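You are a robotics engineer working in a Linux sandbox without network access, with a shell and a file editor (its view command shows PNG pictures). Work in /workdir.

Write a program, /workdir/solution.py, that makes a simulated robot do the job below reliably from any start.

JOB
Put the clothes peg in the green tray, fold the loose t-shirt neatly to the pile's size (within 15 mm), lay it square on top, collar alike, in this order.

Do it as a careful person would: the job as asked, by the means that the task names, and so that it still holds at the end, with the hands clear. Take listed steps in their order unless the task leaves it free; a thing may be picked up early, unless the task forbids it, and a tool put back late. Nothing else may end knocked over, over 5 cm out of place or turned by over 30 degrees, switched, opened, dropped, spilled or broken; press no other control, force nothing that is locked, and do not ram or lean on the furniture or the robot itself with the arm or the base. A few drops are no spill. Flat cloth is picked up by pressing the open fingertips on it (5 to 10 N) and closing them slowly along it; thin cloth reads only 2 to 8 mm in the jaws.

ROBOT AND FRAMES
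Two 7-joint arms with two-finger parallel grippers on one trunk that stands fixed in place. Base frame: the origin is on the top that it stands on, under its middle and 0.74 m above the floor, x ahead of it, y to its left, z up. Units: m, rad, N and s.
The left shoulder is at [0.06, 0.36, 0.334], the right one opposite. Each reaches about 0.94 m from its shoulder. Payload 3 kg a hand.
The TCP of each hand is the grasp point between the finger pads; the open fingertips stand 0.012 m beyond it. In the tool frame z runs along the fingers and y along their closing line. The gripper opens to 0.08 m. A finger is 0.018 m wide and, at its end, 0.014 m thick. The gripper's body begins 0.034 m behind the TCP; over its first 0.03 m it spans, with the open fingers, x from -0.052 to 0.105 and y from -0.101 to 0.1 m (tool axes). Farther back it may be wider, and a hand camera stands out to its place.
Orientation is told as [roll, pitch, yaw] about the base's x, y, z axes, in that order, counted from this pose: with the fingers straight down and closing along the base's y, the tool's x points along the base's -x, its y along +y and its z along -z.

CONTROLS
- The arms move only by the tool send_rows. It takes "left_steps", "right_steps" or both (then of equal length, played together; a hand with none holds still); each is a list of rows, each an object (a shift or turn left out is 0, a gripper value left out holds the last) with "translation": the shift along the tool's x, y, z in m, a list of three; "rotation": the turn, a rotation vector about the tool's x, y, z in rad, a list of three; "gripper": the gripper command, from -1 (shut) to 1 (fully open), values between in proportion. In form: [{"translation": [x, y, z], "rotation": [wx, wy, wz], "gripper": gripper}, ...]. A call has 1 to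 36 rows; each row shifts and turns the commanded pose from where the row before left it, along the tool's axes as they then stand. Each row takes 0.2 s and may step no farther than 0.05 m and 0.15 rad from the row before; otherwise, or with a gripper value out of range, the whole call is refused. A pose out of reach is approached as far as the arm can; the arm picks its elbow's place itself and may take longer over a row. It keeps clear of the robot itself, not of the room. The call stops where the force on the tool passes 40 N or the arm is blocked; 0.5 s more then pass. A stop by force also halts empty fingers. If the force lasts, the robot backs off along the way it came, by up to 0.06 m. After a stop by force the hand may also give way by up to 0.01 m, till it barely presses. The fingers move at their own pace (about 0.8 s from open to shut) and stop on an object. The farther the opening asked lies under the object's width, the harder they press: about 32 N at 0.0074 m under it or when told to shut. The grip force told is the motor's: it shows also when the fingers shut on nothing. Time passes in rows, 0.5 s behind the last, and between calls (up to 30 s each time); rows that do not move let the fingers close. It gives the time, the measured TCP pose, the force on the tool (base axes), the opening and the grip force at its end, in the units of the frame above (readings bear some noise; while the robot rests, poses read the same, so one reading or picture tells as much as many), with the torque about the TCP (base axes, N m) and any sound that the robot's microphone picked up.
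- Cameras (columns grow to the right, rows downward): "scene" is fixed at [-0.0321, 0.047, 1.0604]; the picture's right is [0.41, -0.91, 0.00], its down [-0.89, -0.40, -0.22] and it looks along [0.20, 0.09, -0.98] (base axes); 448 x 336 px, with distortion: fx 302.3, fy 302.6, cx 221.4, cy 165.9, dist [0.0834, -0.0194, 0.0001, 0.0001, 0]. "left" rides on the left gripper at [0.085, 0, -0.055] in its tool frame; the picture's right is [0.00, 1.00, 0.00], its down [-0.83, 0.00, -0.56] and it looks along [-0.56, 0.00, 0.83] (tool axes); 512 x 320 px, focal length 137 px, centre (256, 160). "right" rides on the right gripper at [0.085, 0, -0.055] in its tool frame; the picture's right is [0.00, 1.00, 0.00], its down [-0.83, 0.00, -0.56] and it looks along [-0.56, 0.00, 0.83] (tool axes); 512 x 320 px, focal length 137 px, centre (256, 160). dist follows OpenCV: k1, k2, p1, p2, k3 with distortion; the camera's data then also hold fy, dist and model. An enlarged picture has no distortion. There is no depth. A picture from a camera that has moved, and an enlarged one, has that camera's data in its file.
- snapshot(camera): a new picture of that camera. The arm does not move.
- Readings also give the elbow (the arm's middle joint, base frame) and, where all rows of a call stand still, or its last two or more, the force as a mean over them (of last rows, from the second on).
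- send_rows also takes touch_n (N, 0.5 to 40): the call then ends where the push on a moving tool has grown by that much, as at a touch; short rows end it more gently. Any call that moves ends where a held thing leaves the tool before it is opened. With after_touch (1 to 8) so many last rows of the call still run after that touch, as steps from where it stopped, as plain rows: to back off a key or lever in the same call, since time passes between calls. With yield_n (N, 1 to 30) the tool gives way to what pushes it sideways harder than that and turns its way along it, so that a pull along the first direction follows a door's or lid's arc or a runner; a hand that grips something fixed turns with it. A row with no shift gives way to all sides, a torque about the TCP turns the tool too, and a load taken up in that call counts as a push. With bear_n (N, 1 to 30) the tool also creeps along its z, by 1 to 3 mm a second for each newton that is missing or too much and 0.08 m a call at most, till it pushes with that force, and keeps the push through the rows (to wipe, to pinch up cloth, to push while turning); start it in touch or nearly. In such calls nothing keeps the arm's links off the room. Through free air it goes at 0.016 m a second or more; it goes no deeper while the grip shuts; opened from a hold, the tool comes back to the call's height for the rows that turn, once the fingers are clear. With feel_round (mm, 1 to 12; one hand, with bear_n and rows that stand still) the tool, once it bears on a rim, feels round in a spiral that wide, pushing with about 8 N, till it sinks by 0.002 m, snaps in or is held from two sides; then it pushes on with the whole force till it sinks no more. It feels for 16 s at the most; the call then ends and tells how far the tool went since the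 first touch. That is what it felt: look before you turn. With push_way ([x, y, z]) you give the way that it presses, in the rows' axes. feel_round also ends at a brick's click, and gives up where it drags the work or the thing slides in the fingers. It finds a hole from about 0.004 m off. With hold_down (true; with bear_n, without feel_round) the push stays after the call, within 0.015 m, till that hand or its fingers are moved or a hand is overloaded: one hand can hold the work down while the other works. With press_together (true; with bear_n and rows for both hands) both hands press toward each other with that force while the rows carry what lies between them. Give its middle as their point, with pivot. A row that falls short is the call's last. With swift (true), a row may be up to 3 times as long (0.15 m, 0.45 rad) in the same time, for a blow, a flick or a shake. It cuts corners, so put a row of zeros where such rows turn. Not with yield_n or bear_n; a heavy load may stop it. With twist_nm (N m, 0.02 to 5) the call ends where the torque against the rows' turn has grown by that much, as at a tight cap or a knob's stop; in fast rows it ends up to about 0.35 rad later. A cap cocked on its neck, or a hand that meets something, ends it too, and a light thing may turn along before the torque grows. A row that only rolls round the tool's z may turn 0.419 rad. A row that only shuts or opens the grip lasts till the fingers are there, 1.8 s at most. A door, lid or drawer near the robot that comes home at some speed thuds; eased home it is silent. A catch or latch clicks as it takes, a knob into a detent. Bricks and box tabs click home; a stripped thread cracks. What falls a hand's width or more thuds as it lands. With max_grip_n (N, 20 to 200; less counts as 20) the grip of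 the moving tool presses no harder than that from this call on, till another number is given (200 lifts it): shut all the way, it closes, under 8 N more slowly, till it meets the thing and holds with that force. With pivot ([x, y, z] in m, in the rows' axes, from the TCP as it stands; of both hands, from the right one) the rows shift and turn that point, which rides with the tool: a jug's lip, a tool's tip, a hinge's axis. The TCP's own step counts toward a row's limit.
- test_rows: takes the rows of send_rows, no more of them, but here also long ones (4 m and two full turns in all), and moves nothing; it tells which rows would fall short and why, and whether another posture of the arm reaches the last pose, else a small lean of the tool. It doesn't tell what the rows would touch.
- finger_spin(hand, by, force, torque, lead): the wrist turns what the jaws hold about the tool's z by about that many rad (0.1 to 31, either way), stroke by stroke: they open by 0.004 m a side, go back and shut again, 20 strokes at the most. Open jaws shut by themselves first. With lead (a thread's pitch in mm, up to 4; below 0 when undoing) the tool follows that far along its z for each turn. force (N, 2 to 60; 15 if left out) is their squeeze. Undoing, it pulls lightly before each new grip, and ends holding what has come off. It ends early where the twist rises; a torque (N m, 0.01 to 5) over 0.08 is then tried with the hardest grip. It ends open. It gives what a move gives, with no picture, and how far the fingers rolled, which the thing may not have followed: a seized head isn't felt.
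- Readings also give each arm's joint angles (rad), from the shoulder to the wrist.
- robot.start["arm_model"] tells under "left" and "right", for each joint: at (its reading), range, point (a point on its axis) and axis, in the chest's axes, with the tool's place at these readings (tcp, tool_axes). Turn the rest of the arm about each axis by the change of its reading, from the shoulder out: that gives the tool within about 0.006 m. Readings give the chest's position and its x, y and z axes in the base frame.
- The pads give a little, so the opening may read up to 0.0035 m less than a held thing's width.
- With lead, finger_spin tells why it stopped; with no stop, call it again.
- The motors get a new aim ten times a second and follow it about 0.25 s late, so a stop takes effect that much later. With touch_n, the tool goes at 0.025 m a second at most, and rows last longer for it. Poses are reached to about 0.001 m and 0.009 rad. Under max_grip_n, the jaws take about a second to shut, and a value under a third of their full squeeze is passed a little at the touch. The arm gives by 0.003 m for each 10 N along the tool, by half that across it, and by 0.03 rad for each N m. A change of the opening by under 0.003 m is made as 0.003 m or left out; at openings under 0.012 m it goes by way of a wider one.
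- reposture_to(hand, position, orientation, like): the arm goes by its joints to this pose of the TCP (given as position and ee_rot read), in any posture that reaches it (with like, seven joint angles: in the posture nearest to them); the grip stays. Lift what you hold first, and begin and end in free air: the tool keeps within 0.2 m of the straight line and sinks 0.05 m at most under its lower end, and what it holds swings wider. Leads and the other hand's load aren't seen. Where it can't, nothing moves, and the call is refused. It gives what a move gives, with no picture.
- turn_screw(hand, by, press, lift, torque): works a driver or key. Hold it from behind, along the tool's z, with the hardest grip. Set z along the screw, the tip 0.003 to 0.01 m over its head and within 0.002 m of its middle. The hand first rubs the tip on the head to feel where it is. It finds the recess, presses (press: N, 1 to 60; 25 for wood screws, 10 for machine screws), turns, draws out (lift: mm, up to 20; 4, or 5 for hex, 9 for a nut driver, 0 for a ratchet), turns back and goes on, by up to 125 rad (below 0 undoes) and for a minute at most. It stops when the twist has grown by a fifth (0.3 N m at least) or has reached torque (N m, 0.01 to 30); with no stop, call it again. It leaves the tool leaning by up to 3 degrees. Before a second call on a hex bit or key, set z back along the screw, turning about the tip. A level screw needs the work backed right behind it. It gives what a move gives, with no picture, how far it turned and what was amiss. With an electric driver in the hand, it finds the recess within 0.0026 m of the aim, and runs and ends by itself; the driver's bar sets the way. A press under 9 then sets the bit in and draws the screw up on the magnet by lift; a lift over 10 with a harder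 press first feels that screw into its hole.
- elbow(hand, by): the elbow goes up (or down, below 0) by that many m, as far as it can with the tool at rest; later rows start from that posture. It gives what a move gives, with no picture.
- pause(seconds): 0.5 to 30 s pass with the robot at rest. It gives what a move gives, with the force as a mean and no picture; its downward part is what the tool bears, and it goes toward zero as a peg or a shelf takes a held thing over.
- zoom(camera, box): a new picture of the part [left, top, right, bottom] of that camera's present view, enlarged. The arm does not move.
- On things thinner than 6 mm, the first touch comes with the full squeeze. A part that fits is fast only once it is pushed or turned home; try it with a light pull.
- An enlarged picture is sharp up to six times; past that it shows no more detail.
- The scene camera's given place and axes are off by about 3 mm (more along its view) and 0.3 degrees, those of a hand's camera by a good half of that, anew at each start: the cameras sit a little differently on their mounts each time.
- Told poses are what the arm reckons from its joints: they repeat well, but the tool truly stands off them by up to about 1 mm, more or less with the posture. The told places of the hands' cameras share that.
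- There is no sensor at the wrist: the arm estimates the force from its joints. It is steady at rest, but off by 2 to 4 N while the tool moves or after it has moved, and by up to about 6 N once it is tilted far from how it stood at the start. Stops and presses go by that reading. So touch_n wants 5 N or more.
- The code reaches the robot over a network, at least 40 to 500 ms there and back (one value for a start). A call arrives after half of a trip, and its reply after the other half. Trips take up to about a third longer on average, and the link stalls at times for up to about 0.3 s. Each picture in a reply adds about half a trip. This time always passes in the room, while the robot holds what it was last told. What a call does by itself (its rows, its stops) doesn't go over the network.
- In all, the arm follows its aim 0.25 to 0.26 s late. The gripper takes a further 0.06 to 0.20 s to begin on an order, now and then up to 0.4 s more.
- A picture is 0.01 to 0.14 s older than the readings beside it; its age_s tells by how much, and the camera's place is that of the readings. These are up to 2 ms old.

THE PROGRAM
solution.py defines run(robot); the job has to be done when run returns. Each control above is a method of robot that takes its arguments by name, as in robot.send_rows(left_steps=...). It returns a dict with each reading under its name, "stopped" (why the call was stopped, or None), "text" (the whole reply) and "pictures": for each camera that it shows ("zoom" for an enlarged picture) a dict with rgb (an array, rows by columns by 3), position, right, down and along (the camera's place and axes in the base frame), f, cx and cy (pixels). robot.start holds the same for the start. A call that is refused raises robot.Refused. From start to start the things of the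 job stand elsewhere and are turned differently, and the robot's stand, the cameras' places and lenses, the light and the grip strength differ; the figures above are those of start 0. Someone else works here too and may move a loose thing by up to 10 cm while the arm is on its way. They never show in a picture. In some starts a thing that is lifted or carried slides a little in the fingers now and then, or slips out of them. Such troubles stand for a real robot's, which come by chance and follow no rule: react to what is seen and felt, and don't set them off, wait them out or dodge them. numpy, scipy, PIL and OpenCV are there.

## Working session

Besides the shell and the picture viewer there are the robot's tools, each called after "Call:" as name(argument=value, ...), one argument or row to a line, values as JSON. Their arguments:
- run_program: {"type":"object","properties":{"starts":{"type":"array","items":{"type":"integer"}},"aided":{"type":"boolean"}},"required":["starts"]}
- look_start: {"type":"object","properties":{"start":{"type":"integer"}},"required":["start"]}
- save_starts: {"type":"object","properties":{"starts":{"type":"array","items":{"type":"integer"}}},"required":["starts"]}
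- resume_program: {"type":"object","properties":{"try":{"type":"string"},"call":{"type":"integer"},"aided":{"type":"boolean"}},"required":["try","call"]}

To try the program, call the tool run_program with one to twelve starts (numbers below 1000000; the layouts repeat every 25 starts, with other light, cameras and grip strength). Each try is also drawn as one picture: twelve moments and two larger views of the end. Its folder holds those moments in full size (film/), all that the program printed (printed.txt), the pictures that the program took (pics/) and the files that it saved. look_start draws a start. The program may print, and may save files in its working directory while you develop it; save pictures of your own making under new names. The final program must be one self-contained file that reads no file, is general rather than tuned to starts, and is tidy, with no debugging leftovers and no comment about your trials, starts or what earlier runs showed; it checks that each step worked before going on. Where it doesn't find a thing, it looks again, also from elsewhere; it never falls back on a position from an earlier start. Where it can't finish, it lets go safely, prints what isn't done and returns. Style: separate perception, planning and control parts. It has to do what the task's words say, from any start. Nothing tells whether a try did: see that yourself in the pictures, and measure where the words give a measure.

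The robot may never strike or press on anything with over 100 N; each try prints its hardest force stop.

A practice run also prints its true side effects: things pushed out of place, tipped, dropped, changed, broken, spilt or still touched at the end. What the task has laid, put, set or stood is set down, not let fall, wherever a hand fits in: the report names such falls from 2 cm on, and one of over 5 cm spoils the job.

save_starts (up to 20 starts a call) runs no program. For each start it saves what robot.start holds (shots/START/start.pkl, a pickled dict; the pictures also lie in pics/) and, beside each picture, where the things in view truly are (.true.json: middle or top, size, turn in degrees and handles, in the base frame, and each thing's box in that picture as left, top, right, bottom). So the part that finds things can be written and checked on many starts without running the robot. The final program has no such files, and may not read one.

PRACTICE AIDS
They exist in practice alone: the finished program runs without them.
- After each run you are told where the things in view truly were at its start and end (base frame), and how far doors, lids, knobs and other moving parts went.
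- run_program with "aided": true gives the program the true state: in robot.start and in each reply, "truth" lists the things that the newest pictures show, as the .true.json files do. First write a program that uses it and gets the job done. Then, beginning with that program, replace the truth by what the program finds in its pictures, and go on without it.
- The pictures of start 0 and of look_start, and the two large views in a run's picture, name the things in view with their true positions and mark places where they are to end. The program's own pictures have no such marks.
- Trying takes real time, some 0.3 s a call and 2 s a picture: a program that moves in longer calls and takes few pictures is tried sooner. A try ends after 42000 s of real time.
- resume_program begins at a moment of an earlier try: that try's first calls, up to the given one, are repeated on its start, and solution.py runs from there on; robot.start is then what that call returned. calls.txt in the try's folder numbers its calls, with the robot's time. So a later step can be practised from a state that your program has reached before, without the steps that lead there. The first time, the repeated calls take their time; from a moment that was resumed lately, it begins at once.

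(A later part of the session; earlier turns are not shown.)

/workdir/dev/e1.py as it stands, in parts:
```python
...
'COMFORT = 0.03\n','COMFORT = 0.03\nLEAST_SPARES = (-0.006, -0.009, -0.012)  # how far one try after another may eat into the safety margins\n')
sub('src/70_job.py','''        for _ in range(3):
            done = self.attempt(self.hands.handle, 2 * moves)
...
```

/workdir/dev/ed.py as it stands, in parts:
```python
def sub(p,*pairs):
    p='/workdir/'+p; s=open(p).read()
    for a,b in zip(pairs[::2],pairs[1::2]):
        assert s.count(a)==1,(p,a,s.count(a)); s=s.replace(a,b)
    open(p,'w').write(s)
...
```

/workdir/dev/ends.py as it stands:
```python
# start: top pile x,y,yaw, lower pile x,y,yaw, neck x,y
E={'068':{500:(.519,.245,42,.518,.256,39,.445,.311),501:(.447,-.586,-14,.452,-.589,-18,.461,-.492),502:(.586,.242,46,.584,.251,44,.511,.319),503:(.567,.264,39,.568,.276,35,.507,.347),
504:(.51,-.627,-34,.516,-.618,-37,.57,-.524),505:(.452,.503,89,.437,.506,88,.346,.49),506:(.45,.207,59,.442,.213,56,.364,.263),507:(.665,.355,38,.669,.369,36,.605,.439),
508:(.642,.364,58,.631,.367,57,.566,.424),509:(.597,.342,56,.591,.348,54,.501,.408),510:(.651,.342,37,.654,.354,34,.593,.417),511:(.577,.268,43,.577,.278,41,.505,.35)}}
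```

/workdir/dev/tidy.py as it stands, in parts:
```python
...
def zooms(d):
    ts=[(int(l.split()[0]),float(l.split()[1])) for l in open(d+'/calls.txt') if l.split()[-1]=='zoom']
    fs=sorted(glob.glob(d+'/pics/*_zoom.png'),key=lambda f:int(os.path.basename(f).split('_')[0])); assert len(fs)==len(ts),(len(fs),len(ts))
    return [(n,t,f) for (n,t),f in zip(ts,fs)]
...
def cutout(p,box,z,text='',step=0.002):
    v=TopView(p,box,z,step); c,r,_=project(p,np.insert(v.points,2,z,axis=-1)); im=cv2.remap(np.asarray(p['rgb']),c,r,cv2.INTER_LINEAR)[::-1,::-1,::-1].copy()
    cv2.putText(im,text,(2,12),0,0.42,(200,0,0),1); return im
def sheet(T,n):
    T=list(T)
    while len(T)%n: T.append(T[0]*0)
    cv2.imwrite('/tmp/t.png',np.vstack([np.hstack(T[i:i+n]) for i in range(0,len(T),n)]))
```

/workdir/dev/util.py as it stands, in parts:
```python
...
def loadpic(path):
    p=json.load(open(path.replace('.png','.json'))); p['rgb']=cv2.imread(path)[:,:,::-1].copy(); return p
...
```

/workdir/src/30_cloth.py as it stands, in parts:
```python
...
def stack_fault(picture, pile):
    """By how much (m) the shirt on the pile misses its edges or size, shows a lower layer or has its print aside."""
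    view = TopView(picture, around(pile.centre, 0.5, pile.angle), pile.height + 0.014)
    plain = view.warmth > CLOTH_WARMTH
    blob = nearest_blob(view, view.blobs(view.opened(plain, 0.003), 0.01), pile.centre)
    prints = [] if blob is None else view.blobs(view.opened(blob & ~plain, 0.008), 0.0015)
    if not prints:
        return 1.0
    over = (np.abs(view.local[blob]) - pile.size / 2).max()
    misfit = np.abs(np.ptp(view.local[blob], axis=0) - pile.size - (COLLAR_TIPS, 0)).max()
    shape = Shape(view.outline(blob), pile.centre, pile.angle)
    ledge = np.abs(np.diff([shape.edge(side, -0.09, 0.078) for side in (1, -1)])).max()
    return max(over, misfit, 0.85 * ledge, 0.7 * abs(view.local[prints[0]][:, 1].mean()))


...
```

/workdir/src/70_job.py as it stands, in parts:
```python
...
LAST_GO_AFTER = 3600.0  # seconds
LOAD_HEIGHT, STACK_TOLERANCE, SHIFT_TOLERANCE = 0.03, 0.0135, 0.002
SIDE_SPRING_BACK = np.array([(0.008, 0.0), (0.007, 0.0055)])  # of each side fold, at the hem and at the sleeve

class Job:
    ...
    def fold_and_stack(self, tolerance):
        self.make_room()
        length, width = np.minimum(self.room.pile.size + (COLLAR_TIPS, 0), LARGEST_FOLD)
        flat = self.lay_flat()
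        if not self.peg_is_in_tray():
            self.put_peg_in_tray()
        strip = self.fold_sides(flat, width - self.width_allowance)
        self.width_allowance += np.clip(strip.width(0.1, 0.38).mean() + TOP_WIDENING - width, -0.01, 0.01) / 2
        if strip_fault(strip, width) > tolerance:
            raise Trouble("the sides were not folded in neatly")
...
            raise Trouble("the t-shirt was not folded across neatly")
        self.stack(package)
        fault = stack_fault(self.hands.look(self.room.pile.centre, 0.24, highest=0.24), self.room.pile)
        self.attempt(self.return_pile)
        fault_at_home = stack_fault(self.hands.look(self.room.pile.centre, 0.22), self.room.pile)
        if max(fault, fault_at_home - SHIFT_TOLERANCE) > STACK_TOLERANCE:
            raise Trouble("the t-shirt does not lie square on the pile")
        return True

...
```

```bash
cd /workdir/dev; export OMP_NUM_THREADS=1; python - <<'E'
from ed import sub
sub('src/30_cloth.py',"0.85 * ledge","0.8 * ledge")
sub('src/70_job.py','''LOAD_HEIGHT, STACK_TOLERANCE, SHIFT_TOLERANCE = 0.03, 0.0135, 0.002
''','''LOAD_HEIGHT, JOB_TOLERANCE, HANDLING_ALLOWANCE = 0.03, 0.015, 0.0015
''','''        if max(fault, fault_at_home - SHIFT_TOLERANCE) > STACK_TOLERANCE:
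''','''        if max(fault, fault_at_home - HANDLING_ALLOWANCE) > min(tolerance + HANDLING_ALLOWANCE, JOB_TOLERANCE):
''')
E
grep -n "STACK_TOL\|SHIFT_TOL" ../src/* *.py; cd ..; cat src/[1-7]0_*.py > solution.py; awk 'length>120' solution.py; diff runs/068_start500/solution.py solution.py; python -m pyflakes solution.py 2>&1 | head -3; cd dev; cat all.sh; time L="13 24" T=500 sh all.sh; cd ..; cat src/[1-7]0_*.py | cmp - solution.py
```

```text
353c353
< COLLAR_TIPS = 0.004  # they stand out by this much
---
> COLLAR_TIPS = 0.002  # they stand out by this much over the pile's box
488c488
<     """By how much (m) the shirt on the pile stands out over its edges or has its print off the middle."""
---
>     """By how much (m) the shirt on the pile misses its edges or size, shows a lower layer or has its print aside."""
497c497,499
<     return max(over, misfit, 0.7 * abs(view.local[prints[0]][:, 1].mean()))
---
>     shape = Shape(view.outline(blob), pile.centre, pile.angle)
>     ledge = np.abs(np.diff([shape.edge(side, -0.09, 0.078) for side in (1, -1)])).max()
>     return max(over, misfit, 0.8 * ledge, 0.7 * abs(view.local[prints[0]][:, 1].mean()))
1893,1895c1895,1897
< LOAD_HEIGHT, STACKING_LOSS = 0.03, 0.005
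< FOLD_TOLERANCES = (0.012, 0.012, 0.012, 0.013, 0.014, 0.015, 0.016, 0.025)  # one for each go at folding
< STACK_TOLERANCE, SHIFT_TOLERANCE = 0.0135, 0.003
---
> FOLD_TOLERANCES = (0.012, 0.012, 0.012, 0.013, 0.013, 0.014, 0.014, 0.015, 0.016, 0.025)  # one for each go at folding
> LAST_GO_AFTER = 3600.0  # seconds
> LOAD_HEIGHT, JOB_TOLERANCE, HANDLING_ALLOWANCE = 0.03, 0.015, 0.0015
1918c1920,1921
<             if self.attempt(self.fold_and_stack, tolerance):
---
>             in_time = self.hands.reading["time_s"] < LAST_GO_AFTER or tolerance == FOLD_TOLERANCES[-1]
>             if in_time and self.attempt(self.fold_and_stack, tolerance):
2287c2290
<         length, width = np.minimum(self.room.pile.size, LARGEST_FOLD)
---
>         length, width = np.minimum(self.room.pile.size + (COLLAR_TIPS, 0), LARGEST_FOLD)
2295,2296c2298,2299
<         package = self.fold_across(strip, length + STACKING_LOSS)
<         if package_fault(package, length + STACKING_LOSS, width) > tolerance:
---
>         package = self.fold_across(strip, length)
>         if package_fault(package, length, width) > tolerance:
2302c2305
<         if max(fault, fault_at_home - SHIFT_TOLERANCE) > STACK_TOLERANCE:
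---
>         if max(fault, fault_at_home - HANDLING_ALLOWANCE) > min(tolerance + HANDLING_ALLOWANCE, JOB_TOLERANCE):
python3.13: No module named pyflakes
cd /workdir/dev; cat ../src/[1-7]0_*.py hooks.py > /tmp/fake_solution.py; export OMP_NUM_THREADS=1 OPENBLAS_NUM_THREADS=1
for n in ${L:-0 1 2 3 4 5 6 7 8 9 10 11 12 13 14 15 16 17 18 19 20 21 23 24}; do echo $n; done | xargs -P2 -I{} sh -c "timeout ${T:-90} python fake.py {} $1 2>&1 | tr '\n' ' ' | cut -c1-230; echo"
13 calls 238 cpu 79 pile off 0.022 3 tray 0.051 shirt [-0.002  0.   ] [0.231 0.181] peg True 

24 calls 264 cpu 247 pile off 0.007 -1 tray 0.024 shirt [-0.001  0.001] [0.231 0.178] peg True 

real	4m13.939s
user	5m25.464s
sys	0m1.141s
```

```bash
cd /workdir/dev; grep -n "tray" fake.py | cut -c1-260; cat hooks.py | cut -c1-200 | head -30
```

```text
21:        s.tray=Box(TR['tray']['centre'][:2],math.radians(TR['tray']['yaw']),(0.13,0.10),0.028); s.sign=Box(TR['sign'],a,(0.21,0.117),0.134)
38:        if s.held[hs[0]]=='peg': s.peg=Box(t0[-1,:2],s.tray.angle,PEG_SIZE,0.014)
62:                if 'bear_n' in k and p[2]<0.03: s.tray.centre=s.tray.centre+(p-p0)[:2]; s.peg.centre=s.peg.centre+(p-p0)[:2]
65:                s.near=min(s.near,s.pile.gap(cut(s.tray.corners()[[0,1,2,3,0]],[9]*4)).min())
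90:        prism(s.tray.corners(),0.02,0.028,(50,110,60)); 
105:b=box_around(r.W,r.pile.angle); print(start,'calls',STATE['n'],'cpu %.0f'%time.process_time(),'pile off %.3f'%dist(r.pile.centre,r.home),round(math.degrees(wrap(r.pile.angle-math.radians(TR['pile']['yaw']+90)))),'tray %.3f'%r.near,'shirt',r.pile.local(b.ce


# ---- dev hooks
import os, sys, time, pickle, traceback, copy
CAP=145; LOG=open('log.txt','w'); CALLS=open('calllog.txt','w'); T0=time.time(); STATE={'n':0,'truth':None,'looks':[]}
np.set_printoptions(precision=3,suppress=True,linewidth=200)
def startno(): return int(os.getcwd().split('start')[-1].split('_')[0])
def log(*a):
    for f in (LOG,CALLS): print(f"[{STATE['n']} {(time.time()-T0)/60:.0f}m]",*a,file=f,flush=True)
def truth_of(r,name):
    return [t for t in (r.get('truth') or []) if isinstance(t,dict) and t.get('name')==name]
class LogRobot:
    def __init__(s,r): s.r=r; s.start=r.start; s.Refused=r.Refused; s.t=time.process_time()
    def __getattr__(s,name):
        def call(**k):
            if time.time()-T0>60*CAP: raise TimeoutError
            t=time.time(); cpu=time.process_time()-s.t
            try: r=getattr(s.r,name)(**k)
            except s.r.Refused as e:
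                log(f'{name} REFUSED {str(e)[:200]}'); s.t=time.process_time(); raise
            STATE['n']+=1; s.t=time.process_time(); n=len(k.get('left_steps') or k.get('right_steps') or [])
            w=lambda *a:print(*a,file=CALLS,flush=True)
            w(f'#{STATE["n"]} {name} {k.get("hand") or k.get("camera") or n} cpu {cpu:.1f} real {time.time()-t:.1f}s t={r.get("time_s")}')
            if r.get('stopped') and 'as was asked' not in r['stopped']: log('STOPPED',name,r['stopped'])
            if 'left_position' in r:
                for h in HANDS:
                    if h==k.get('hand') or h+'_steps' in k: w(f'    {h} p={r.get(h+"_position")} rot={r.get(h+"_ee_rot")} F={r.get(h+"_force")} w={r.get(h+"_gripper_width")} g={r.get(h+"_grasp_force")
            extra=[l for l in r['text'].split('\n') if l and not l.startswith(('left_','right_','time_s','chest','left joints','right joints','taken','stops so far')) and 'times; it has' not in l]
            if extra: w('    TEXT',' | '.join(extra)[:400])
            if len(truth_of(r,'folded orange t-shirt'))==2: STATE['both']=sorted(truth_of(r,'folded orange t-shirt'),key=lambda c:c['centre'][2])
```

Call:
run_program(
  starts=[513,514,515,516,517,518,519,520,521,522,523,524],
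)

```text
start 513: the program ran to its end; ended at 492 s after 211 calls; force stops 0; side effects: none; picture: runs/069_start513/film.png
truly, at the start (base frame, m): clothes peg middle [0.12, 0.08, 0.007], turned -98.0 degrees; green tray top [0.399, 0.535, 0.004], turned 166.0 degrees; orange t-shirt middle [0.35, 0.151, 0.022], its own corners (two of the hem, then the upper outer ends) [[0.403, 0.135, 0.003], [0.343, 0.149, 0.002], [0.367, 0.219, 0.001], [0.306, 0.036, 0.002]], the middle of its top edge [0.292, 0.155, 0.002], 22% lying open; green tray middle [0.399, 0.535, 0.014], turned 76.0 degrees; price sign middle [0.362, 0.727, 0.067], turned 45.0 degrees; folded orange t-shirt middle [0.661, 0.374, 0.031], turned 66.0 degrees; folded orange t-shirt middle [0.653, 0.384, 0.01], turned 63.0 degrees
truly, at the end (base frame, m): clothes peg middle [0.395, 0.53, 0.011], turned -99.0 degrees; green tray top [0.399, 0.535, 0.004], turned 166.0 degrees; orange t-shirt middle [0.659, 0.371, 0.055], its own corners (two of the hem, then the upper outer ends) [[0.594, 0.368, 0.055], [0.607, 0.425, 0.048], [0.675, 0.418, 0.05], [0.626, 0.316, 0.055]], the middle of its top edge [0.543, 0.417, 0.042], 29% lying open; green tray middle [0.399, 0.535, 0.014], turned 76.0 degrees; price sign middle [0.362, 0.727, 0.067], turned 45.0 degrees; folded orange t-shirt middle [0.647, 0.371, 0.031], turned 70.0 degrees; folded orange t-shirt middle [0.639, 0.381, 0.01], turned 68.0 degrees

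start 514: the program ran to its end; ended at 447 s after 223 calls; force stops 0; side effects: none; picture: runs/069_start514/film.png
truly, at the start (base frame, m): clothes peg middle [0.128, 0.138, 0.007], turned 176.0 degrees; green tray top [0.35, 0.49, 0.004], turned 132.0 degrees; orange t-shirt middle [0.34, 0.232, 0.022], its own corners (two of the hem, then the upper outer ends) [[0.391, 0.254, 0.003], [0.336, 0.226, 0.002], [0.308, 0.294, 0.001], [0.382, 0.116, 0.002]], the middle of its top edge [0.293, 0.197, 0.002], 22% lying open; green tray middle [0.35, 0.49, 0.014], turned 42.0 degrees; price sign middle [0.362, 0.727, 0.067], turned 45.0 degrees; folded orange t-shirt middle [0.666, 0.378, 0.031], turned 61.0 degrees; folded orange t-shirt middle [0.656, 0.387, 0.01], turned 59.0 degrees
truly, at the end (base frame, m): clothes peg middle [0.349, 0.49, 0.011], turned -139.0 degrees; green tray top [0.349, 0.488, 0.004], turned 132.0 degrees; orange t-shirt middle [0.673, 0.372, 0.054], its own corners (two of the hem, then the upper outer ends) [[0.609, 0.379, 0.055], [0.625, 0.431, 0.051], [0.676, 0.424, 0.05], [0.633, 0.306, 0.052]], the middle of its top edge [0.559, 0.425, 0.043], 29% lying open; green tray middle [0.349, 0.488, 0.014], turned 42.0 degrees; price sign middle [0.362, 0.727, 0.067], turned 45.0 degrees; folded orange t-shirt middle [0.657, 0.376, 0.031], turned 66.0 degrees; folded orange t-shirt middle [0.65, 0.383, 0.01], turned 63.0 degrees

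start 515: the program ran to its end; ended at 556 s after 299 calls; force stops 1, the hardest at 46 N; side effects: none; picture: runs/069_start515/film.png
truly, at the start (base frame, m): clothes peg middle [0.102, -0.216, 0.007], turned 77.0 degrees; green tray top [0.606, -0.293, 0.004], turned 49.0 degrees; orange t-shirt middle [0.329, -0.349, 0.022], its own corners (two of the hem, then the upper outer ends) [[0.323, -0.404, 0.003], [0.326, -0.342, 0.002], [0.399, -0.353, 0.001], [0.208, -0.327, 0.002]], the middle of its top edge [0.323, -0.292, 0.002], 22% lying open; folded orange t-shirt middle [0.446, -0.625, 0.031], turned -40.0 degrees; folded orange t-shirt middle [0.458, -0.618, 0.01], turned -42.0 degrees; green tray middle [0.606, -0.293, 0.014], turned -41.0 degrees
truly, at the end (base frame, m): clothes peg middle [0.609, -0.295, 0.011], turned 141.0 degrees; green tray top [0.606, -0.293, 0.004], turned 49.0 degrees; orange t-shirt middle [0.427, -0.626, 0.055], its own corners (two of the hem, then the upper outer ends) [[0.462, -0.547, 0.046], [0.494, -0.578, 0.047], [0.466, -0.646, 0.057], [0.412, -0.548, 0.051]], the middle of its top edge [0.525, -0.557, 0.043], 29% lying open; green tray middle [0.606, -0.293, 0.014], turned -41.0 degrees; price sign middle [0.833, -0.326, 0.067], turned -45.0 degrees
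Setback after 247 s: the fingers did not get down to the shirt.

start 516: the program ran to its end; ended at 1603 s after 901 calls; force stops 0; side effects: stall pile was pushed out of place; picture: runs/069_start516/film.png
truly, at the start (base frame, m): clothes peg middle [0.126, 0.032, 0.007], turned 113.0 degrees; green tray top [0.393, 0.509, 0.004], turned 130.0 degrees; orange t-shirt middle [0.379, 0.208, 0.022], its own corners (two of the hem, then the upper outer ends) [[0.434, 0.201, 0.003], [0.372, 0.205, 0.002], [0.383, 0.278, 0.001], [0.356, 0.087, 0.002]], the middle of its top edge [0.321, 0.202, 0.002], 22% lying open; green tray middle [0.393, 0.509, 0.014], turned 40.0 degrees; price sign middle [0.362, 0.727, 0.067], turned 45.0 degrees; folded orange t-shirt middle [0.608, 0.354, 0.031], turned 28.0 degrees; folded orange t-shirt middle [0.61, 0.365, 0.01], turned 25.0 degrees
truly, at the end (base frame, m): clothes peg middle [0.393, 0.507, 0.011], turned -161.0 degrees; green tray top [0.393, 0.509, 0.004], turned 130.0 degrees; orange t-shirt middle [0.522, 0.403, 0.039], its own corners (two of the hem, then the upper outer ends) [[0.451, 0.421, 0.014], [0.489, 0.405, 0.021], [0.542, 0.343, 0.043], [0.524, 0.465, 0.012]], the middle of its top edge [0.45, 0.391, 0.013], 17% lying open; green tray middle [0.393, 0.509, 0.014], turned 40.0 degrees; price sign middle [0.362, 0.727, 0.067], turned 45.0 degrees; folded orange t-shirt middle [0.517, 0.243, 0.031], turned 32.0 degrees; folded orange t-shirt middle [0.514, 0.263, 0.01], turned 30.0 degrees

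Setback after 515 s: the fingers got no hold of the shirt.
Setback after 548 s: the fingers got no hold of the shirt.
Setback after 583 s: the fingers got no hold of the shirt.
Setback after 588 s: the t-shirt could not be taken off the pile again.
Setback after 620 s: the fingers got no hold of the shirt.
Setback after 654 s: the fingers got no hold of the shirt.
Setback after 686 s: the fingers got no hold of the shirt.
Setback after 690 s: the t-shirt could not be taken off the pile again.
Setback after 720 s: the fingers got no hold of the shirt.
Setback after 754 s: the fingers got no hold of the shirt.
Setback after 789 s: the fingers got no hold of the shirt.
Setback after 793 s: the t-shirt could not be taken off the pile again.
Setback after 823 s: the fingers got no hold of the shirt.
Setback after 858 s: the fingers got no hold of the shirt.
Setback after 894 s: the fingers got no hold of the shirt.
Setback after 898 s: the t-shirt could not be taken off the pile again.
Setback after 930 s: the fingers got no hold of the shirt.
Setback after 964 s: the fingers got no hold of the shirt.
Setback after 1000 s: the fingers got no hold of the shirt.
Setback after 1004 s: the t-shirt could not be taken off the pile again.
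Setback after 1035 s: the fingers got no hold of the shirt.
Setback after 1068 s: the fingers got no hold of the shirt.
Setback after 1103 s: the fingers got no hold of the shirt.
Setback after 1107 s: the t-shirt could not be taken off the pile again.
Setback after 1137 s: the fingers got no hold of the shirt.
Setback after 1171 s: the fingers got no hold of the shirt.
Setback after 1206 s: the fingers got no hold of the shirt.
Setback after 1210 s: the t-shirt could not be taken off the pile again.
Setback after 1240 s: the fingers got no hold of the shirt.
Setback after 1275 s: the fingers got no hold of the shirt.
Setback after 1307 s: the fingers got no hold of the shirt.
Setback after 1311 s: the t-shirt could not be taken off the pile again.
Setback after 1342 s: the fingers got no hold of the shirt.
Setback after 1376 s: the fingers got no hold of the shirt.
Setback after 1408 s: the fingers got no hold of the shirt.
Setback after 1412 s: the t-shirt could not be taken off the pile again.
Not done: fold the t-shirt neatly and lay it on the pile (the t-shirt did not come out neat).
Setback after 1563 s: the pile was not found again.
Setback after 1593 s: the pile was not found again.
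Not done: put the pile back in its place.

start 517: the program ran to its end; ended at 1227 s after 524 calls; force stops 0; side effects: none; picture: runs/069_start517/film.png
truly, at the start (base frame, m): clothes peg middle [0.107, -0.031, 0.007], turned 49.0 degrees; green tray top [0.36, 0.513, 0.004], turned 131.0 degrees; orange t-shirt middle [0.3, 0.244, 0.022], its own corners (two of the hem, then the upper outer ends) [[0.353, 0.228, 0.003], [0.293, 0.242, 0.002], [0.316, 0.312, 0.001], [0.256, 0.128, 0.002]], the middle of its top edge [0.242, 0.248, 0.002], 22% lying open; green tray middle [0.36, 0.513, 0.014], turned 41.0 degrees; price sign middle [0.362, 0.727, 0.067], turned 45.0 degrees; folded orange t-shirt middle [0.582, 0.318, 0.031], turned 58.0 degrees; folded orange t-shirt middle [0.572, 0.327, 0.01], turned 55.0 degrees
truly, at the end (base frame, m): clothes peg middle [0.362, 0.52, 0.011], turned -123.0 degrees; green tray top [0.36, 0.514, 0.004], turned 131.0 degrees; orange t-shirt middle [0.594, 0.299, 0.055], its own corners (two of the hem, then the upper outer ends) [[0.513, 0.316, 0.059], [0.544, 0.365, 0.055], [0.573, 0.329, 0.046], [0.574, 0.222, 0.051]], the middle of its top edge [0.487, 0.356, 0.043], 29% lying open; green tray middle [0.36, 0.514, 0.014], turned 41.0 degrees; price sign middle [0.362, 0.727, 0.067], turned 45.0 degrees; folded orange t-shirt middle [0.578, 0.31, 0.031], turned 60.0 degrees; folded orange t-shirt middle [0.569, 0.315, 0.01], turned 57.0 degrees
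Setback after 482 s: the t-shirt was not folded across neatly.

start 518: the program ran to its end; ended at 911 s after 420 calls; force stops 0; side effects: none; picture: runs/069_start518/film.png
truly, at the start (base frame, m): clothes peg middle [0.108, 0.188, 0.007], turned -19.0 degrees; green tray top [0.438, 0.564, 0.004], turned 117.0 degrees; orange t-shirt middle [0.375, 0.156, 0.022], its own corners (two of the hem, then the upper outer ends) [[0.427, 0.176, 0.003], [0.371, 0.15, 0.002], [0.347, 0.22, 0.001], [0.411, 0.038, 0.002]], the middle of its top edge [0.327, 0.124, 0.002], 21% lying open; green tray middle [0.438, 0.564, 0.014], turned 27.0 degrees; price sign middle [0.362, 0.727, 0.067], turned 45.0 degrees; folded orange t-shirt middle [0.594, 0.336, 0.031], turned 25.0 degrees; folded orange t-shirt middle [0.595, 0.346, 0.01], turned 22.0 degrees
truly, at the end (base frame, m): clothes peg middle [0.429, 0.566, 0.011], turned 17.0 degrees; green tray top [0.438, 0.564, 0.004], turned 117.0 degrees; orange t-shirt middle [0.607, 0.319, 0.054], its own corners (two of the hem, then the upper outer ends) [[0.548, 0.369, 0.055], [0.589, 0.389, 0.055], [0.705, 0.341, 0.039], [0.554, 0.353, 0.056]], the middle of its top edge [0.579, 0.438, 0.043], 29% lying open; green tray middle [0.438, 0.564, 0.014], turned 27.0 degrees; price sign middle [0.362, 0.727, 0.067], turned 45.0 degrees; folded orange t-shirt middle [0.598, 0.333, 0.031], turned 25.0 degrees; folded orange t-shirt middle [0.599, 0.34, 0.01], turned 22.0 degrees

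start 519: the program ran to its end; ended at 1806 s after 772 calls; force stops 0; side effects: none; picture: runs/069_start519/film.png
truly, at the start (base frame, m): clothes peg middle [0.123, 0.193, 0.007], turned -162.0 degrees; green tray top [0.367, 0.478, 0.004], turned 166.0 degrees; orange t-shirt middle [0.397, 0.191, 0.022], its own corners (two of the hem, then the upper outer ends) [[0.451, 0.203, 0.003], [0.391, 0.187, 0.002], [0.379, 0.259, 0.001], [0.414, 0.069, 0.002]], the middle of its top edge [0.344, 0.167, 0.002], 22% lying open; green tray middle [0.367, 0.478, 0.014], turned 76.0 degrees; folded orange t-shirt middle [0.656, 0.364, 0.031], turned 64.0 degrees; price sign middle [0.362, 0.727, 0.067], turned 45.0 degrees; folded orange t-shirt middle [0.647, 0.374, 0.01], turned 61.0 degrees
truly, at the end (base frame, m): clothes peg middle [0.365, 0.476, 0.011], turned -103.0 degrees; green tray top [0.367, 0.478, 0.004], turned 166.0 degrees; orange t-shirt middle [0.646, 0.359, 0.056], its own corners (two of the hem, then the upper outer ends) [[0.588, 0.361, 0.059], [0.591, 0.413, 0.045], [0.674, 0.388, 0.049], [0.591, 0.329, 0.052]], the middle of its top edge [0.54, 0.405, 0.043], 28% lying open; green tray middle [0.367, 0.478, 0.014], turned 76.0 degrees; price sign middle [0.362, 0.727, 0.067], turned 45.0 degrees; folded orange t-shirt middle [0.63, 0.368, 0.031], turned 70.0 degrees; folded orange t-shirt middle [0.625, 0.375, 0.01], turned 67.0 degrees
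Setback after 699 s: the t-shirt does not lie square on the pile.
Setback after 1184 s: the hem did not stay where it was put.

start 520: the program ran to its end; ended at 1331 s after 613 calls; force stops 0; side effects: none; picture: runs/069_start520/film.png
truly, at the start (base frame, m): clothes peg middle [0.127, -0.091, 0.007], turned -62.0 degrees; green tray top [0.394, 0.479, 0.004], turned 143.0 degrees; orange t-shirt middle [0.24, 0.086, 0.022], its own corners (two of the hem, then the upper outer ends) [[0.291, 0.108, 0.003], [0.235, 0.08, 0.002], [0.209, 0.149, 0.001], [0.28, -0.03, 0.002]], the middle of its top edge [0.193, 0.052, 0.002], 22% lying open; green tray middle [0.394, 0.479, 0.014], turned 53.0 degrees; price sign middle [0.291, 0.657, 0.067], turned 45.0 degrees; folded orange t-shirt middle [0.536, 0.256, 0.031], turned 36.0 degrees; folded orange t-shirt middle [0.54, 0.273, 0.01], turned 33.0 degrees
truly, at the end (base frame, m): clothes peg middle [0.394, 0.479, 0.011], turned 77.0 degrees; green tray top [0.394, 0.48, 0.004], turned 143.0 degrees; orange t-shirt middle [0.526, 0.258, 0.055], its own corners (two of the hem, then the upper outer ends) [[0.462, 0.315, 0.048], [0.504, 0.358, 0.052], [0.56, 0.263, 0.05], [0.462, 0.222, 0.051]], the middle of its top edge [0.47, 0.364, 0.043], 28% lying open; green tray middle [0.394, 0.48, 0.014], turned 53.0 degrees; price sign middle [0.291, 0.657, 0.067], turned 45.0 degrees; folded orange t-shirt middle [0.518, 0.273, 0.031], turned 39.0 degrees; folded orange t-shirt middle [0.52, 0.285, 0.01], turned 37.0 degrees
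Setback after 428 s: there is no room for the arms to make a move.
Setback after 516 s: there is no room for the arms to make a move.
Setback after 746 s: the sides were not folded in neatly.

start 521: the program ran to its end; ended at 613 s after 313 calls; force stops 1, the hardest at 40 N; side effects: none; picture: runs/069_start521/film.png
truly, at the start (base frame, m): clothes peg middle [0.188, -0.034, 0.007], turned 89.0 degrees; green tray top [0.656, -0.362, 0.004], turned 31.0 degrees; orange t-shirt middle [0.36, -0.34, 0.022], its own corners (two of the hem, then the upper outer ends) [[0.338, -0.391, 0.003], [0.359, -0.333, 0.002], [0.426, -0.365, 0.001], [0.251, -0.283, 0.002]], the middle of its top edge [0.372, -0.284, 0.002], 22% lying open; folded orange t-shirt middle [0.475, -0.605, 0.031], turned -59.0 degrees; folded orange t-shirt middle [0.488, -0.608, 0.01], turned -61.0 degrees
truly, at the end (base frame, m): clothes peg middle [0.658, -0.361, 0.011], turned -87.0 degrees; green tray top [0.655, -0.362, 0.004], turned 31.0 degrees; orange t-shirt middle [0.454, -0.61, 0.055], its own corners (two of the hem, then the upper outer ends) [[0.517, -0.554, 0.052], [0.545, -0.595, 0.056], [0.489, -0.659, 0.051], [0.403, -0.537, 0.054]], the middle of its top edge [0.561, -0.571, 0.043], 28% lying open; price sign middle [0.833, -0.326, 0.067], turned -45.0 degrees; green tray middle [0.655, -0.362, 0.014], turned -59.0 degrees; folded orange t-shirt middle [0.471, -0.607, 0.031], turned -70.0 degrees; folded orange t-shirt middle [0.471, -0.606, 0.01], turned -73.0 degrees

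start 522: the program ran to its end; ended at 1147 s after 462 calls; force stops 0; side effects: none; picture: runs/069_start522/film.png
truly, at the start (base frame, m): clothes peg middle [0.13, 0.09, 0.007], turned 160.0 degrees; green tray top [0.398, 0.443, 0.004], turned 119.0 degrees; orange t-shirt middle [0.367, 0.159, 0.022], its own corners (two of the hem, then the upper outer ends) [[0.417, 0.182, 0.003], [0.363, 0.154, 0.002], [0.334, 0.222, 0.001], [0.41, 0.044, 0.002]], the middle of its top edge [0.321, 0.125, 0.002], 22% lying open; green tray middle [0.398, 0.443, 0.014], turned 29.0 degrees; folded orange t-shirt middle [0.659, 0.335, 0.031], turned 54.0 degrees; price sign middle [0.362, 0.727, 0.067], turned 45.0 degrees; folded orange t-shirt middle [0.65, 0.345, 0.01], turned 51.0 degrees
truly, at the end (base frame, m): clothes peg middle [0.399, 0.444, 0.011], turned -149.0 degrees; green tray top [0.398, 0.443, 0.004], turned 119.0 degrees; orange t-shirt middle [0.669, 0.331, 0.055], its own corners (two of the hem, then the upper outer ends) [[0.635, 0.336, 0.047], [0.611, 0.404, 0.048], [0.683, 0.367, 0.049], [0.661, 0.301, 0.055]], the middle of its top edge [0.571, 0.394, 0.043], 29% lying open; green tray middle [0.398, 0.443, 0.014], turned 29.0 degrees; folded orange t-shirt middle [0.648, 0.339, 0.031], turned 63.0 degrees; folded orange t-shirt middle [0.639, 0.346, 0.01], turned 61.0 degrees; price sign middle [0.362, 0.727, 0.067], turned 45.0 degrees
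Setback after 500 s: the fingers did not get down to the shirt.
Setback after 590 s: the sides were not folded in neatly.

start 523: the program ran to its end; ended at 1803 s after 775 calls; force stops 0; side effects: none; picture: runs/069_start523/film.png
truly, at the start (base frame, m): clothes peg middle [0.176, 0.011, 0.007], turned 108.0 degrees; green tray top [0.518, -0.311, 0.004], turned 36.0 degrees; orange t-shirt middle [0.264, -0.181, 0.022], its own corners (two of the hem, then the upper outer ends) [[0.287, -0.232, 0.003], [0.258, -0.177, 0.002], [0.326, -0.149, 0.001], [0.149, -0.225, 0.002]], the middle of its top edge [0.229, -0.135, 0.002], 22% lying open; folded orange t-shirt middle [0.318, -0.427, 0.031], turned -46.0 degrees; folded orange t-shirt middle [0.332, -0.427, 0.01], turned -49.0 degrees; price sign middle [0.727, -0.22, 0.067], turned -45.0 degrees; green tray middle [0.518, -0.311, 0.014], turned -54.0 degrees
truly, at the end (base frame, m): clothes peg middle [0.514, -0.307, 0.011], turned 111.0 degrees; green tray top [0.518, -0.311, 0.004], turned 36.0 degrees; orange t-shirt middle [0.316, -0.444, 0.055], its own corners (two of the hem, then the upper outer ends) [[0.345, -0.377, 0.05], [0.383, -0.414, 0.055], [0.369, -0.467, 0.053], [0.299, -0.401, 0.05]], the middle of its top edge [0.382, -0.346, 0.043], 28% lying open; green tray middle [0.518, -0.311, 0.014], turned -54.0 degrees; price sign middle [0.727, -0.22, 0.067], turned -45.0 degrees; folded orange t-shirt middle [0.324, -0.435, 0.031], turned -35.0 degrees; folded orange t-shirt middle [0.332, -0.431, 0.01], turned -40.0 degrees
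Setback after 211 s: there is no room for the arms to make a move.
Setback after 526 s: the arms found no free way.
Setback after 662 s: what was carried did not get to its place.
Setback after 1000 s: the sides were not folded in neatly.

start 524: the program ran to its end; ended at 4308 s after 1546 calls; force stops 8, the hardest at 72 N; side effects: none; picture: runs/069_start524/film.png
truly, at the start (base frame, m): clothes peg middle [0.206, 0.084, 0.007], turned -26.0 degrees; green tray top [0.418, -0.244, 0.004], turned 43.0 degrees; orange t-shirt middle [0.16, -0.132, 0.022], its own corners (two of the hem, then the upper outer ends) [[0.152, -0.187, 0.003], [0.158, -0.126, 0.002], [0.23, -0.139, 0.001], [0.04, -0.106, 0.002]], the middle of its top edge [0.156, -0.075, 0.002], 22% lying open; price sign middle [0.657, -0.149, 0.067], turned -45.0 degrees; folded orange t-shirt middle [0.283, -0.438, 0.031], turned -47.0 degrees; folded orange t-shirt middle [0.298, -0.439, 0.01], turned -50.0 degrees; green tray middle [0.418, -0.244, 0.014], turned -47.0 degrees
truly, at the end (base frame, m): clothes peg middle [0.417, -0.242, 0.011], turned -47.0 degrees; green tray top [0.419, -0.244, 0.004], turned 43.0 degrees; orange t-shirt middle [0.263, 0.104, 0.011], its own corners (two of the hem, then the upper outer ends) [[0.173, -0.107, 0.017], [0.462, -0.033, 0.012], [0.418, 0.258, 0.001], [0.064, 0.156, 0.021]], the middle of its top edge [0.239, 0.158, 0.002], 66% lying open; green tray middle [0.419, -0.244, 0.014], turned -47.0 degrees; price sign middle [0.657, -0.149, 0.067], turned -45.0 degrees; folded orange t-shirt middle [0.279, -0.443, 0.031], turned -47.0 degrees; folded orange t-shirt middle [0.275, -0.438, 0.01], turned -49.0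 degrees
Setback after 214 s: there is no room for the arms to make a move.
Setback after 532 s: the t-shirt was not folded across neatly.
Setback after 629 s: the fingers did not get down to the shirt.
Setback after 682 s: there is no room for the arms to make a move.
Setback after 753 s: what was carried did not get to its place.
Setback after 812 s: the fingers got no hold of the shirt.
Setback after 1224 s: there is no room for the arms to make a move.
Setback after 1802 s: the t-shirt does not lie square on the pile.
Setback after 1974 s: what was carried did not get to its place.
Setback after 2349 s: the fingers got no hold of the shirt.
Setback after 2681 s: the pile was not found again.
Setback after 2688 s: the t-shirt does not lie square on the pile.
Setback after 2710 s: there is no room for the arms to make a move.
Setback after 2726 s: there is no room for the arms to make a move.
Setback after 3612 s: what was carried did not get to its place.
Setback after 3725 s: there is no room for the arms to make a move.
Setback after 4234 s: the arms found no free way.
Setback after 4236 s: the t-shirt could not be laid flat.
Setback after 4240 s: the arms found no free way.
Not done: fold the t-shirt neatly and lay it on the pile (the t-shirt did not come out neat).
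```

```bash
cd /workdir; mkdir -p old/src_069; cp src/*.py old/src_069/; cd dev; export OMP_NUM_THREADS=1; cat >> ends.py <<'E'
E['069']={513:(.647,.371,70,.639,.381,68,.543,.417),514:(.657,.376,66,.65,.383,63,.559,.425),515:(.435,-.62,-53,.44,-.62,-55,.525,-.557),517:(.578,.31,60,.569,.315,57,.487,.356),518:(.598,.333,25,.599,.34,22,.579,.438),519:(.63,.368,70,.625,.375,67,.54,.405),520:(.518,.273,39,.52,.285,37,.47,.364),521:(.471,-.607,-70,.471,-.606,-73,.561,-.571),522:(.648,.339,63,.639,.346,61,.571,.394),523:(.324,-.435,-35,.332,-.431,-40,.382,-.346)}
E
python ev.py 069 | grep -v rag
```

```text
513 size  239  186 minrect  237  186 over fold/collar/right/left    2    8    1   -4 neck  113   -8 cam   27    6  423
514 size  243  182 minrect  241  183 over fold/collar/right/left    7    7   -3   -4 neck  109   -5 cam   21   10  423
515 size  239  198 minrect  237  192 over fold/collar/right/left    6    4    0    9 neck  110   -4 cam   -6   27  423
517 size  234  192 minrect  231  192 over fold/collar/right/left    4    1    1    2 neck  102    6 cam   21   10  423
518 size  240  192 minrect  239  192 over fold/collar/right/left    9    2    3    0 neck  103  -27 cam    8   22  423
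519 size  230  190 minrect  231  186 over fold/collar/right/left    3   -2   -5    6 neck   97   -4 cam   21   13  424
520 size  230  185 minrect  227  186 over fold/collar/right/left    3   -2   -3   -1 neck  101  -20 cam   17   18  423
521 size  229  189 minrect  228  189 over fold/collar/right/left    6   -6   -1    1 neck   97    3 cam  -23   22  423
522 size  226  196 minrect  226  196 over fold/collar/right/left    6   -9    1    6 neck   94  -14 cam   14    9  423
523 size  239  183 minrect  237  183 over fold/collar/right/left    4    6   -5   -1 neck  106    4 cam   -8   25  422
```

View /tmp/t.png

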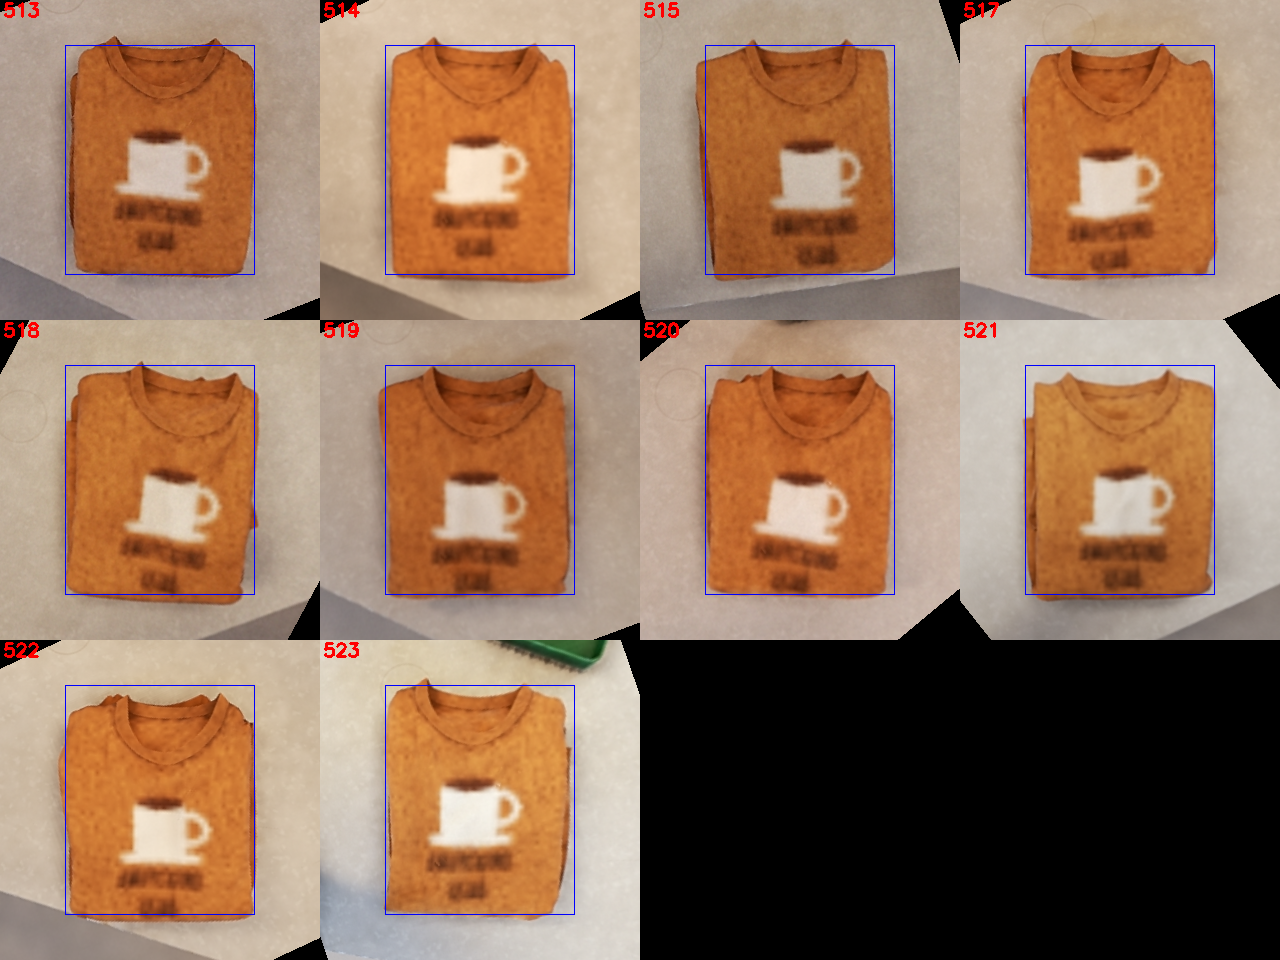

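View /workdir/runs/069_start516/film.png

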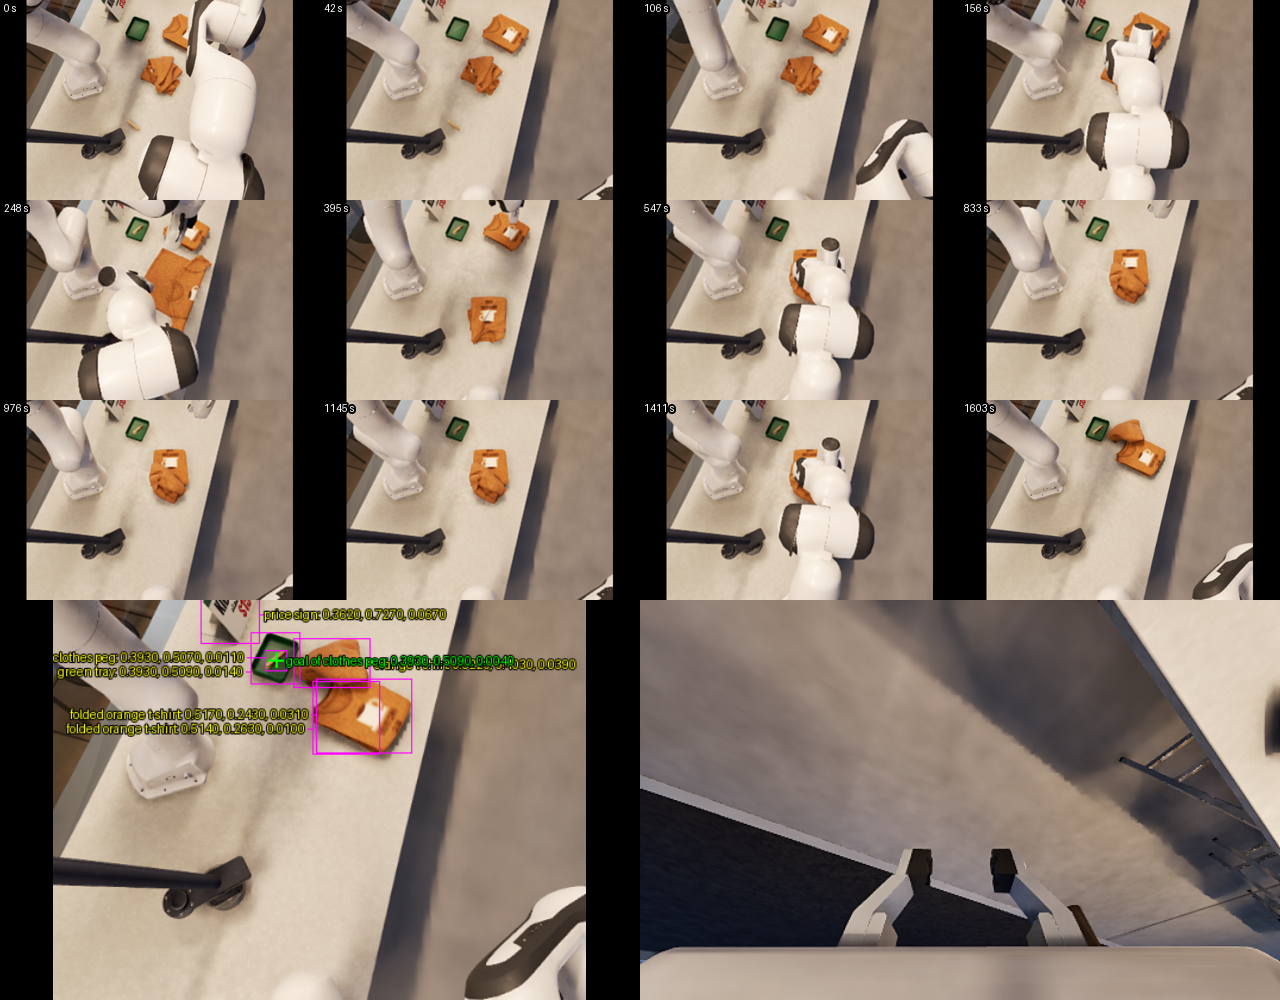

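```bash
cd /workdir/dev; export OMP_NUM_THREADS=1; head -4 ../runs/069_start516/printed.txt; awk '$2>440 && $2<552' ../runs/069_start516/calls.txt | tr '\n' ';'; cat > zz.py <<'E'
from tidy import *
d='/workdir/runs/'+sys.argv[1]; t0,t1=map(float,sys.argv[2:4]); box=eval(sys.argv[4]); step=float(sys.argv[5]); T=[]
for n,t,f in zooms(d):
    if t0<=t<=t1:
        p=loadpic(f); T.append(cutout(p,box,float(os.environ.get('Z',0.004)),f'{n} {t}',step)); print(n,t,np.round(p['position'],3),end='; ')
sheet(T,int(sys.argv[6]))
E
Z=0.04 python zz.py 069_start516 440 640 "Box((0.42,0.13),0,(0.42,0.42))" 0.0013 4
```

```text
Setback after 66 s: the fingers got no hold of the peg.
Setback after 472 s: what was carried did not get to its place.
Setback after 515 s: the fingers got no hold of the shirt.
Setback after 548 s: the fingers got no hold of the shirt.
210 441.3 s send_rows;211 443.2 s send_rows;212 444.8 s send_rows;213 446.7 s reposture_to;214 447.0 s snapshot;215 447.3 s zoom;216 452.8 s reposture_to;217 457.4 s reposture_to;218 458.9 s send_rows;219 460.4 s send_rows;220 462.2 s send_rows;221 463.5 s send_rows;222 464.6 s send_rows;223 466.1 s send_rows;224 467.9 s send_rows;225 471.9 s send_rows;226 473.2 s send_rows;227 474.2 s send_rows;228 475.9 s send_rows;229 477.8 s reposture_to;230 481.3 s reposture_to;231 483.4 s send_rows;232 484.6 s send_rows;233 486.4 s send_rows;234 487.7 s send_rows;235 492.7 s reposture_to;236 492.9 s snapshot;237 493.3 s zoom;238 496.3 s reposture_to;239 499.4 s reposture_to;240 500.6 s send_rows;241 501.9 s send_rows;242 503.8 s send_rows;243 505.2 s send_rows;244 506.1 s send_rows;245 507.6 s send_rows;246 509.6 s send_rows;247 510.9 s send_rows;248 511.8 s send_rows;249 513.4 s send_rows;250 515.3 s send_rows;251 516.2 s send_rows;252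 517.5 s send_rows;253 519.2 s send_rows;254 522.6 s reposture_to;255 525.3 s reposture_to;256 525.5 s snapshot;257 525.9 s zoom;258 528.9 s reposture_to;259 531.9 s reposture_to;260 533.0 s send_rows;261 534.4 s send_rows;262 536.9 s send_rows;263 538.0 s send_rows;264 539.0 s send_rows;265 540.5 s send_rows;266 542.7 s send_rows;267 544.0 s send_rows;268 545.1 s send_rows;269 546.6 s send_rows;270 548.5 s send_rows;271 549.5 s send_rows;272 551.0 s send_rows;215 447.3 [0.401 0.216 0.423]; 237 493.3 [0.402 0.216 0.554]; 257 525.9 [0.402 0.217 0.554]; 277 559.8 [0.402 0.216 0.555]; 299 596.2 [0.402 0.216 0.554]; 319 630.7 [0.402 0.216 0.554]; 
```

View /tmp/t.png

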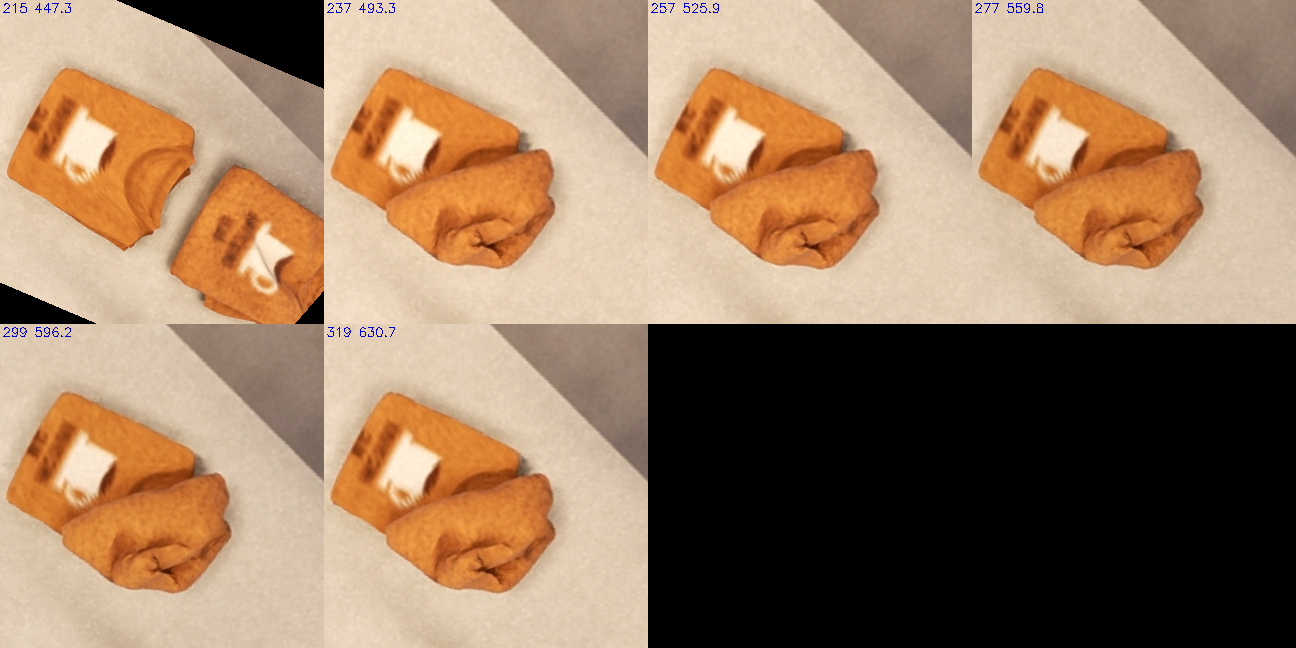

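```bash
cd /workdir/dev; export OMP_NUM_THREADS=1; B="Box((0.3,-0.18),0,(0.62,0.86))"; Z=0.03 python zz.py 069_start524 1640 1830 "$B" 0.0034 5; cp /tmp/t.png /tmp/a.png; echo; Z=0.03 python zz.py 069_start524 2520 2790 "$B" 0.0034 5; python -c "
import cv2,numpy as np; cv2.imwrite('/tmp/t.png',np.vstack([cv2.imread('/tmp/a.png'),cv2.imread('/tmp/t.png')]))"
```

```text
592 1649.9 [ 0.276 -0.333  0.422]; 603 1675.5 [ 0.29  -0.122  0.422]; 613 1692.6 [ 0.291 -0.122  0.423]; 628 1734.0 [ 0.291 -0.122  0.314]; 639 1761.3 [ 0.241 -0.245  0.422]; 649 1784.0 [ 0.318 -0.403  0.422]; 657 1800.3 [ 0.26  -0.433  0.422]; 660 1802.7 [ 0.243 -0.437  0.422]; 665 1808.9 [ 0.244 -0.437  0.553]; 
940 2538.9 [ 0.294 -0.101  0.314]; 950 2563.2 [ 0.265 -0.274  0.423]; 958 2579.0 [ 0.25  -0.433  0.422]; 967 2600.7 [ 0.296 -0.199  0.423]; 977 2624.3 [ 0.259 -0.433  0.422]; 987 2652.8 [ 0.209 -0.46   0.422]; 996 2671.1 [ 0.301 -0.206  0.423]; 1000 2679.7 [ 0.288 -0.241  0.538]; 1003 2682.2 [ 0.288 -0.241  0.554]; 1008 2689.3 [ 0.197 -0.463  0.422]; 1013 2694.6 [ 0.197 -0.462  0.553]; 1027 2726.7 [ 0.197 -0.463  0.553]; 1031 2732.8 [ 0.197 -0.463  0.553]; 1048 2776.2 [0.29 0.08 0.48]; 1052 2784.2 [ 0.596 -0.448  0.422]; 
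```

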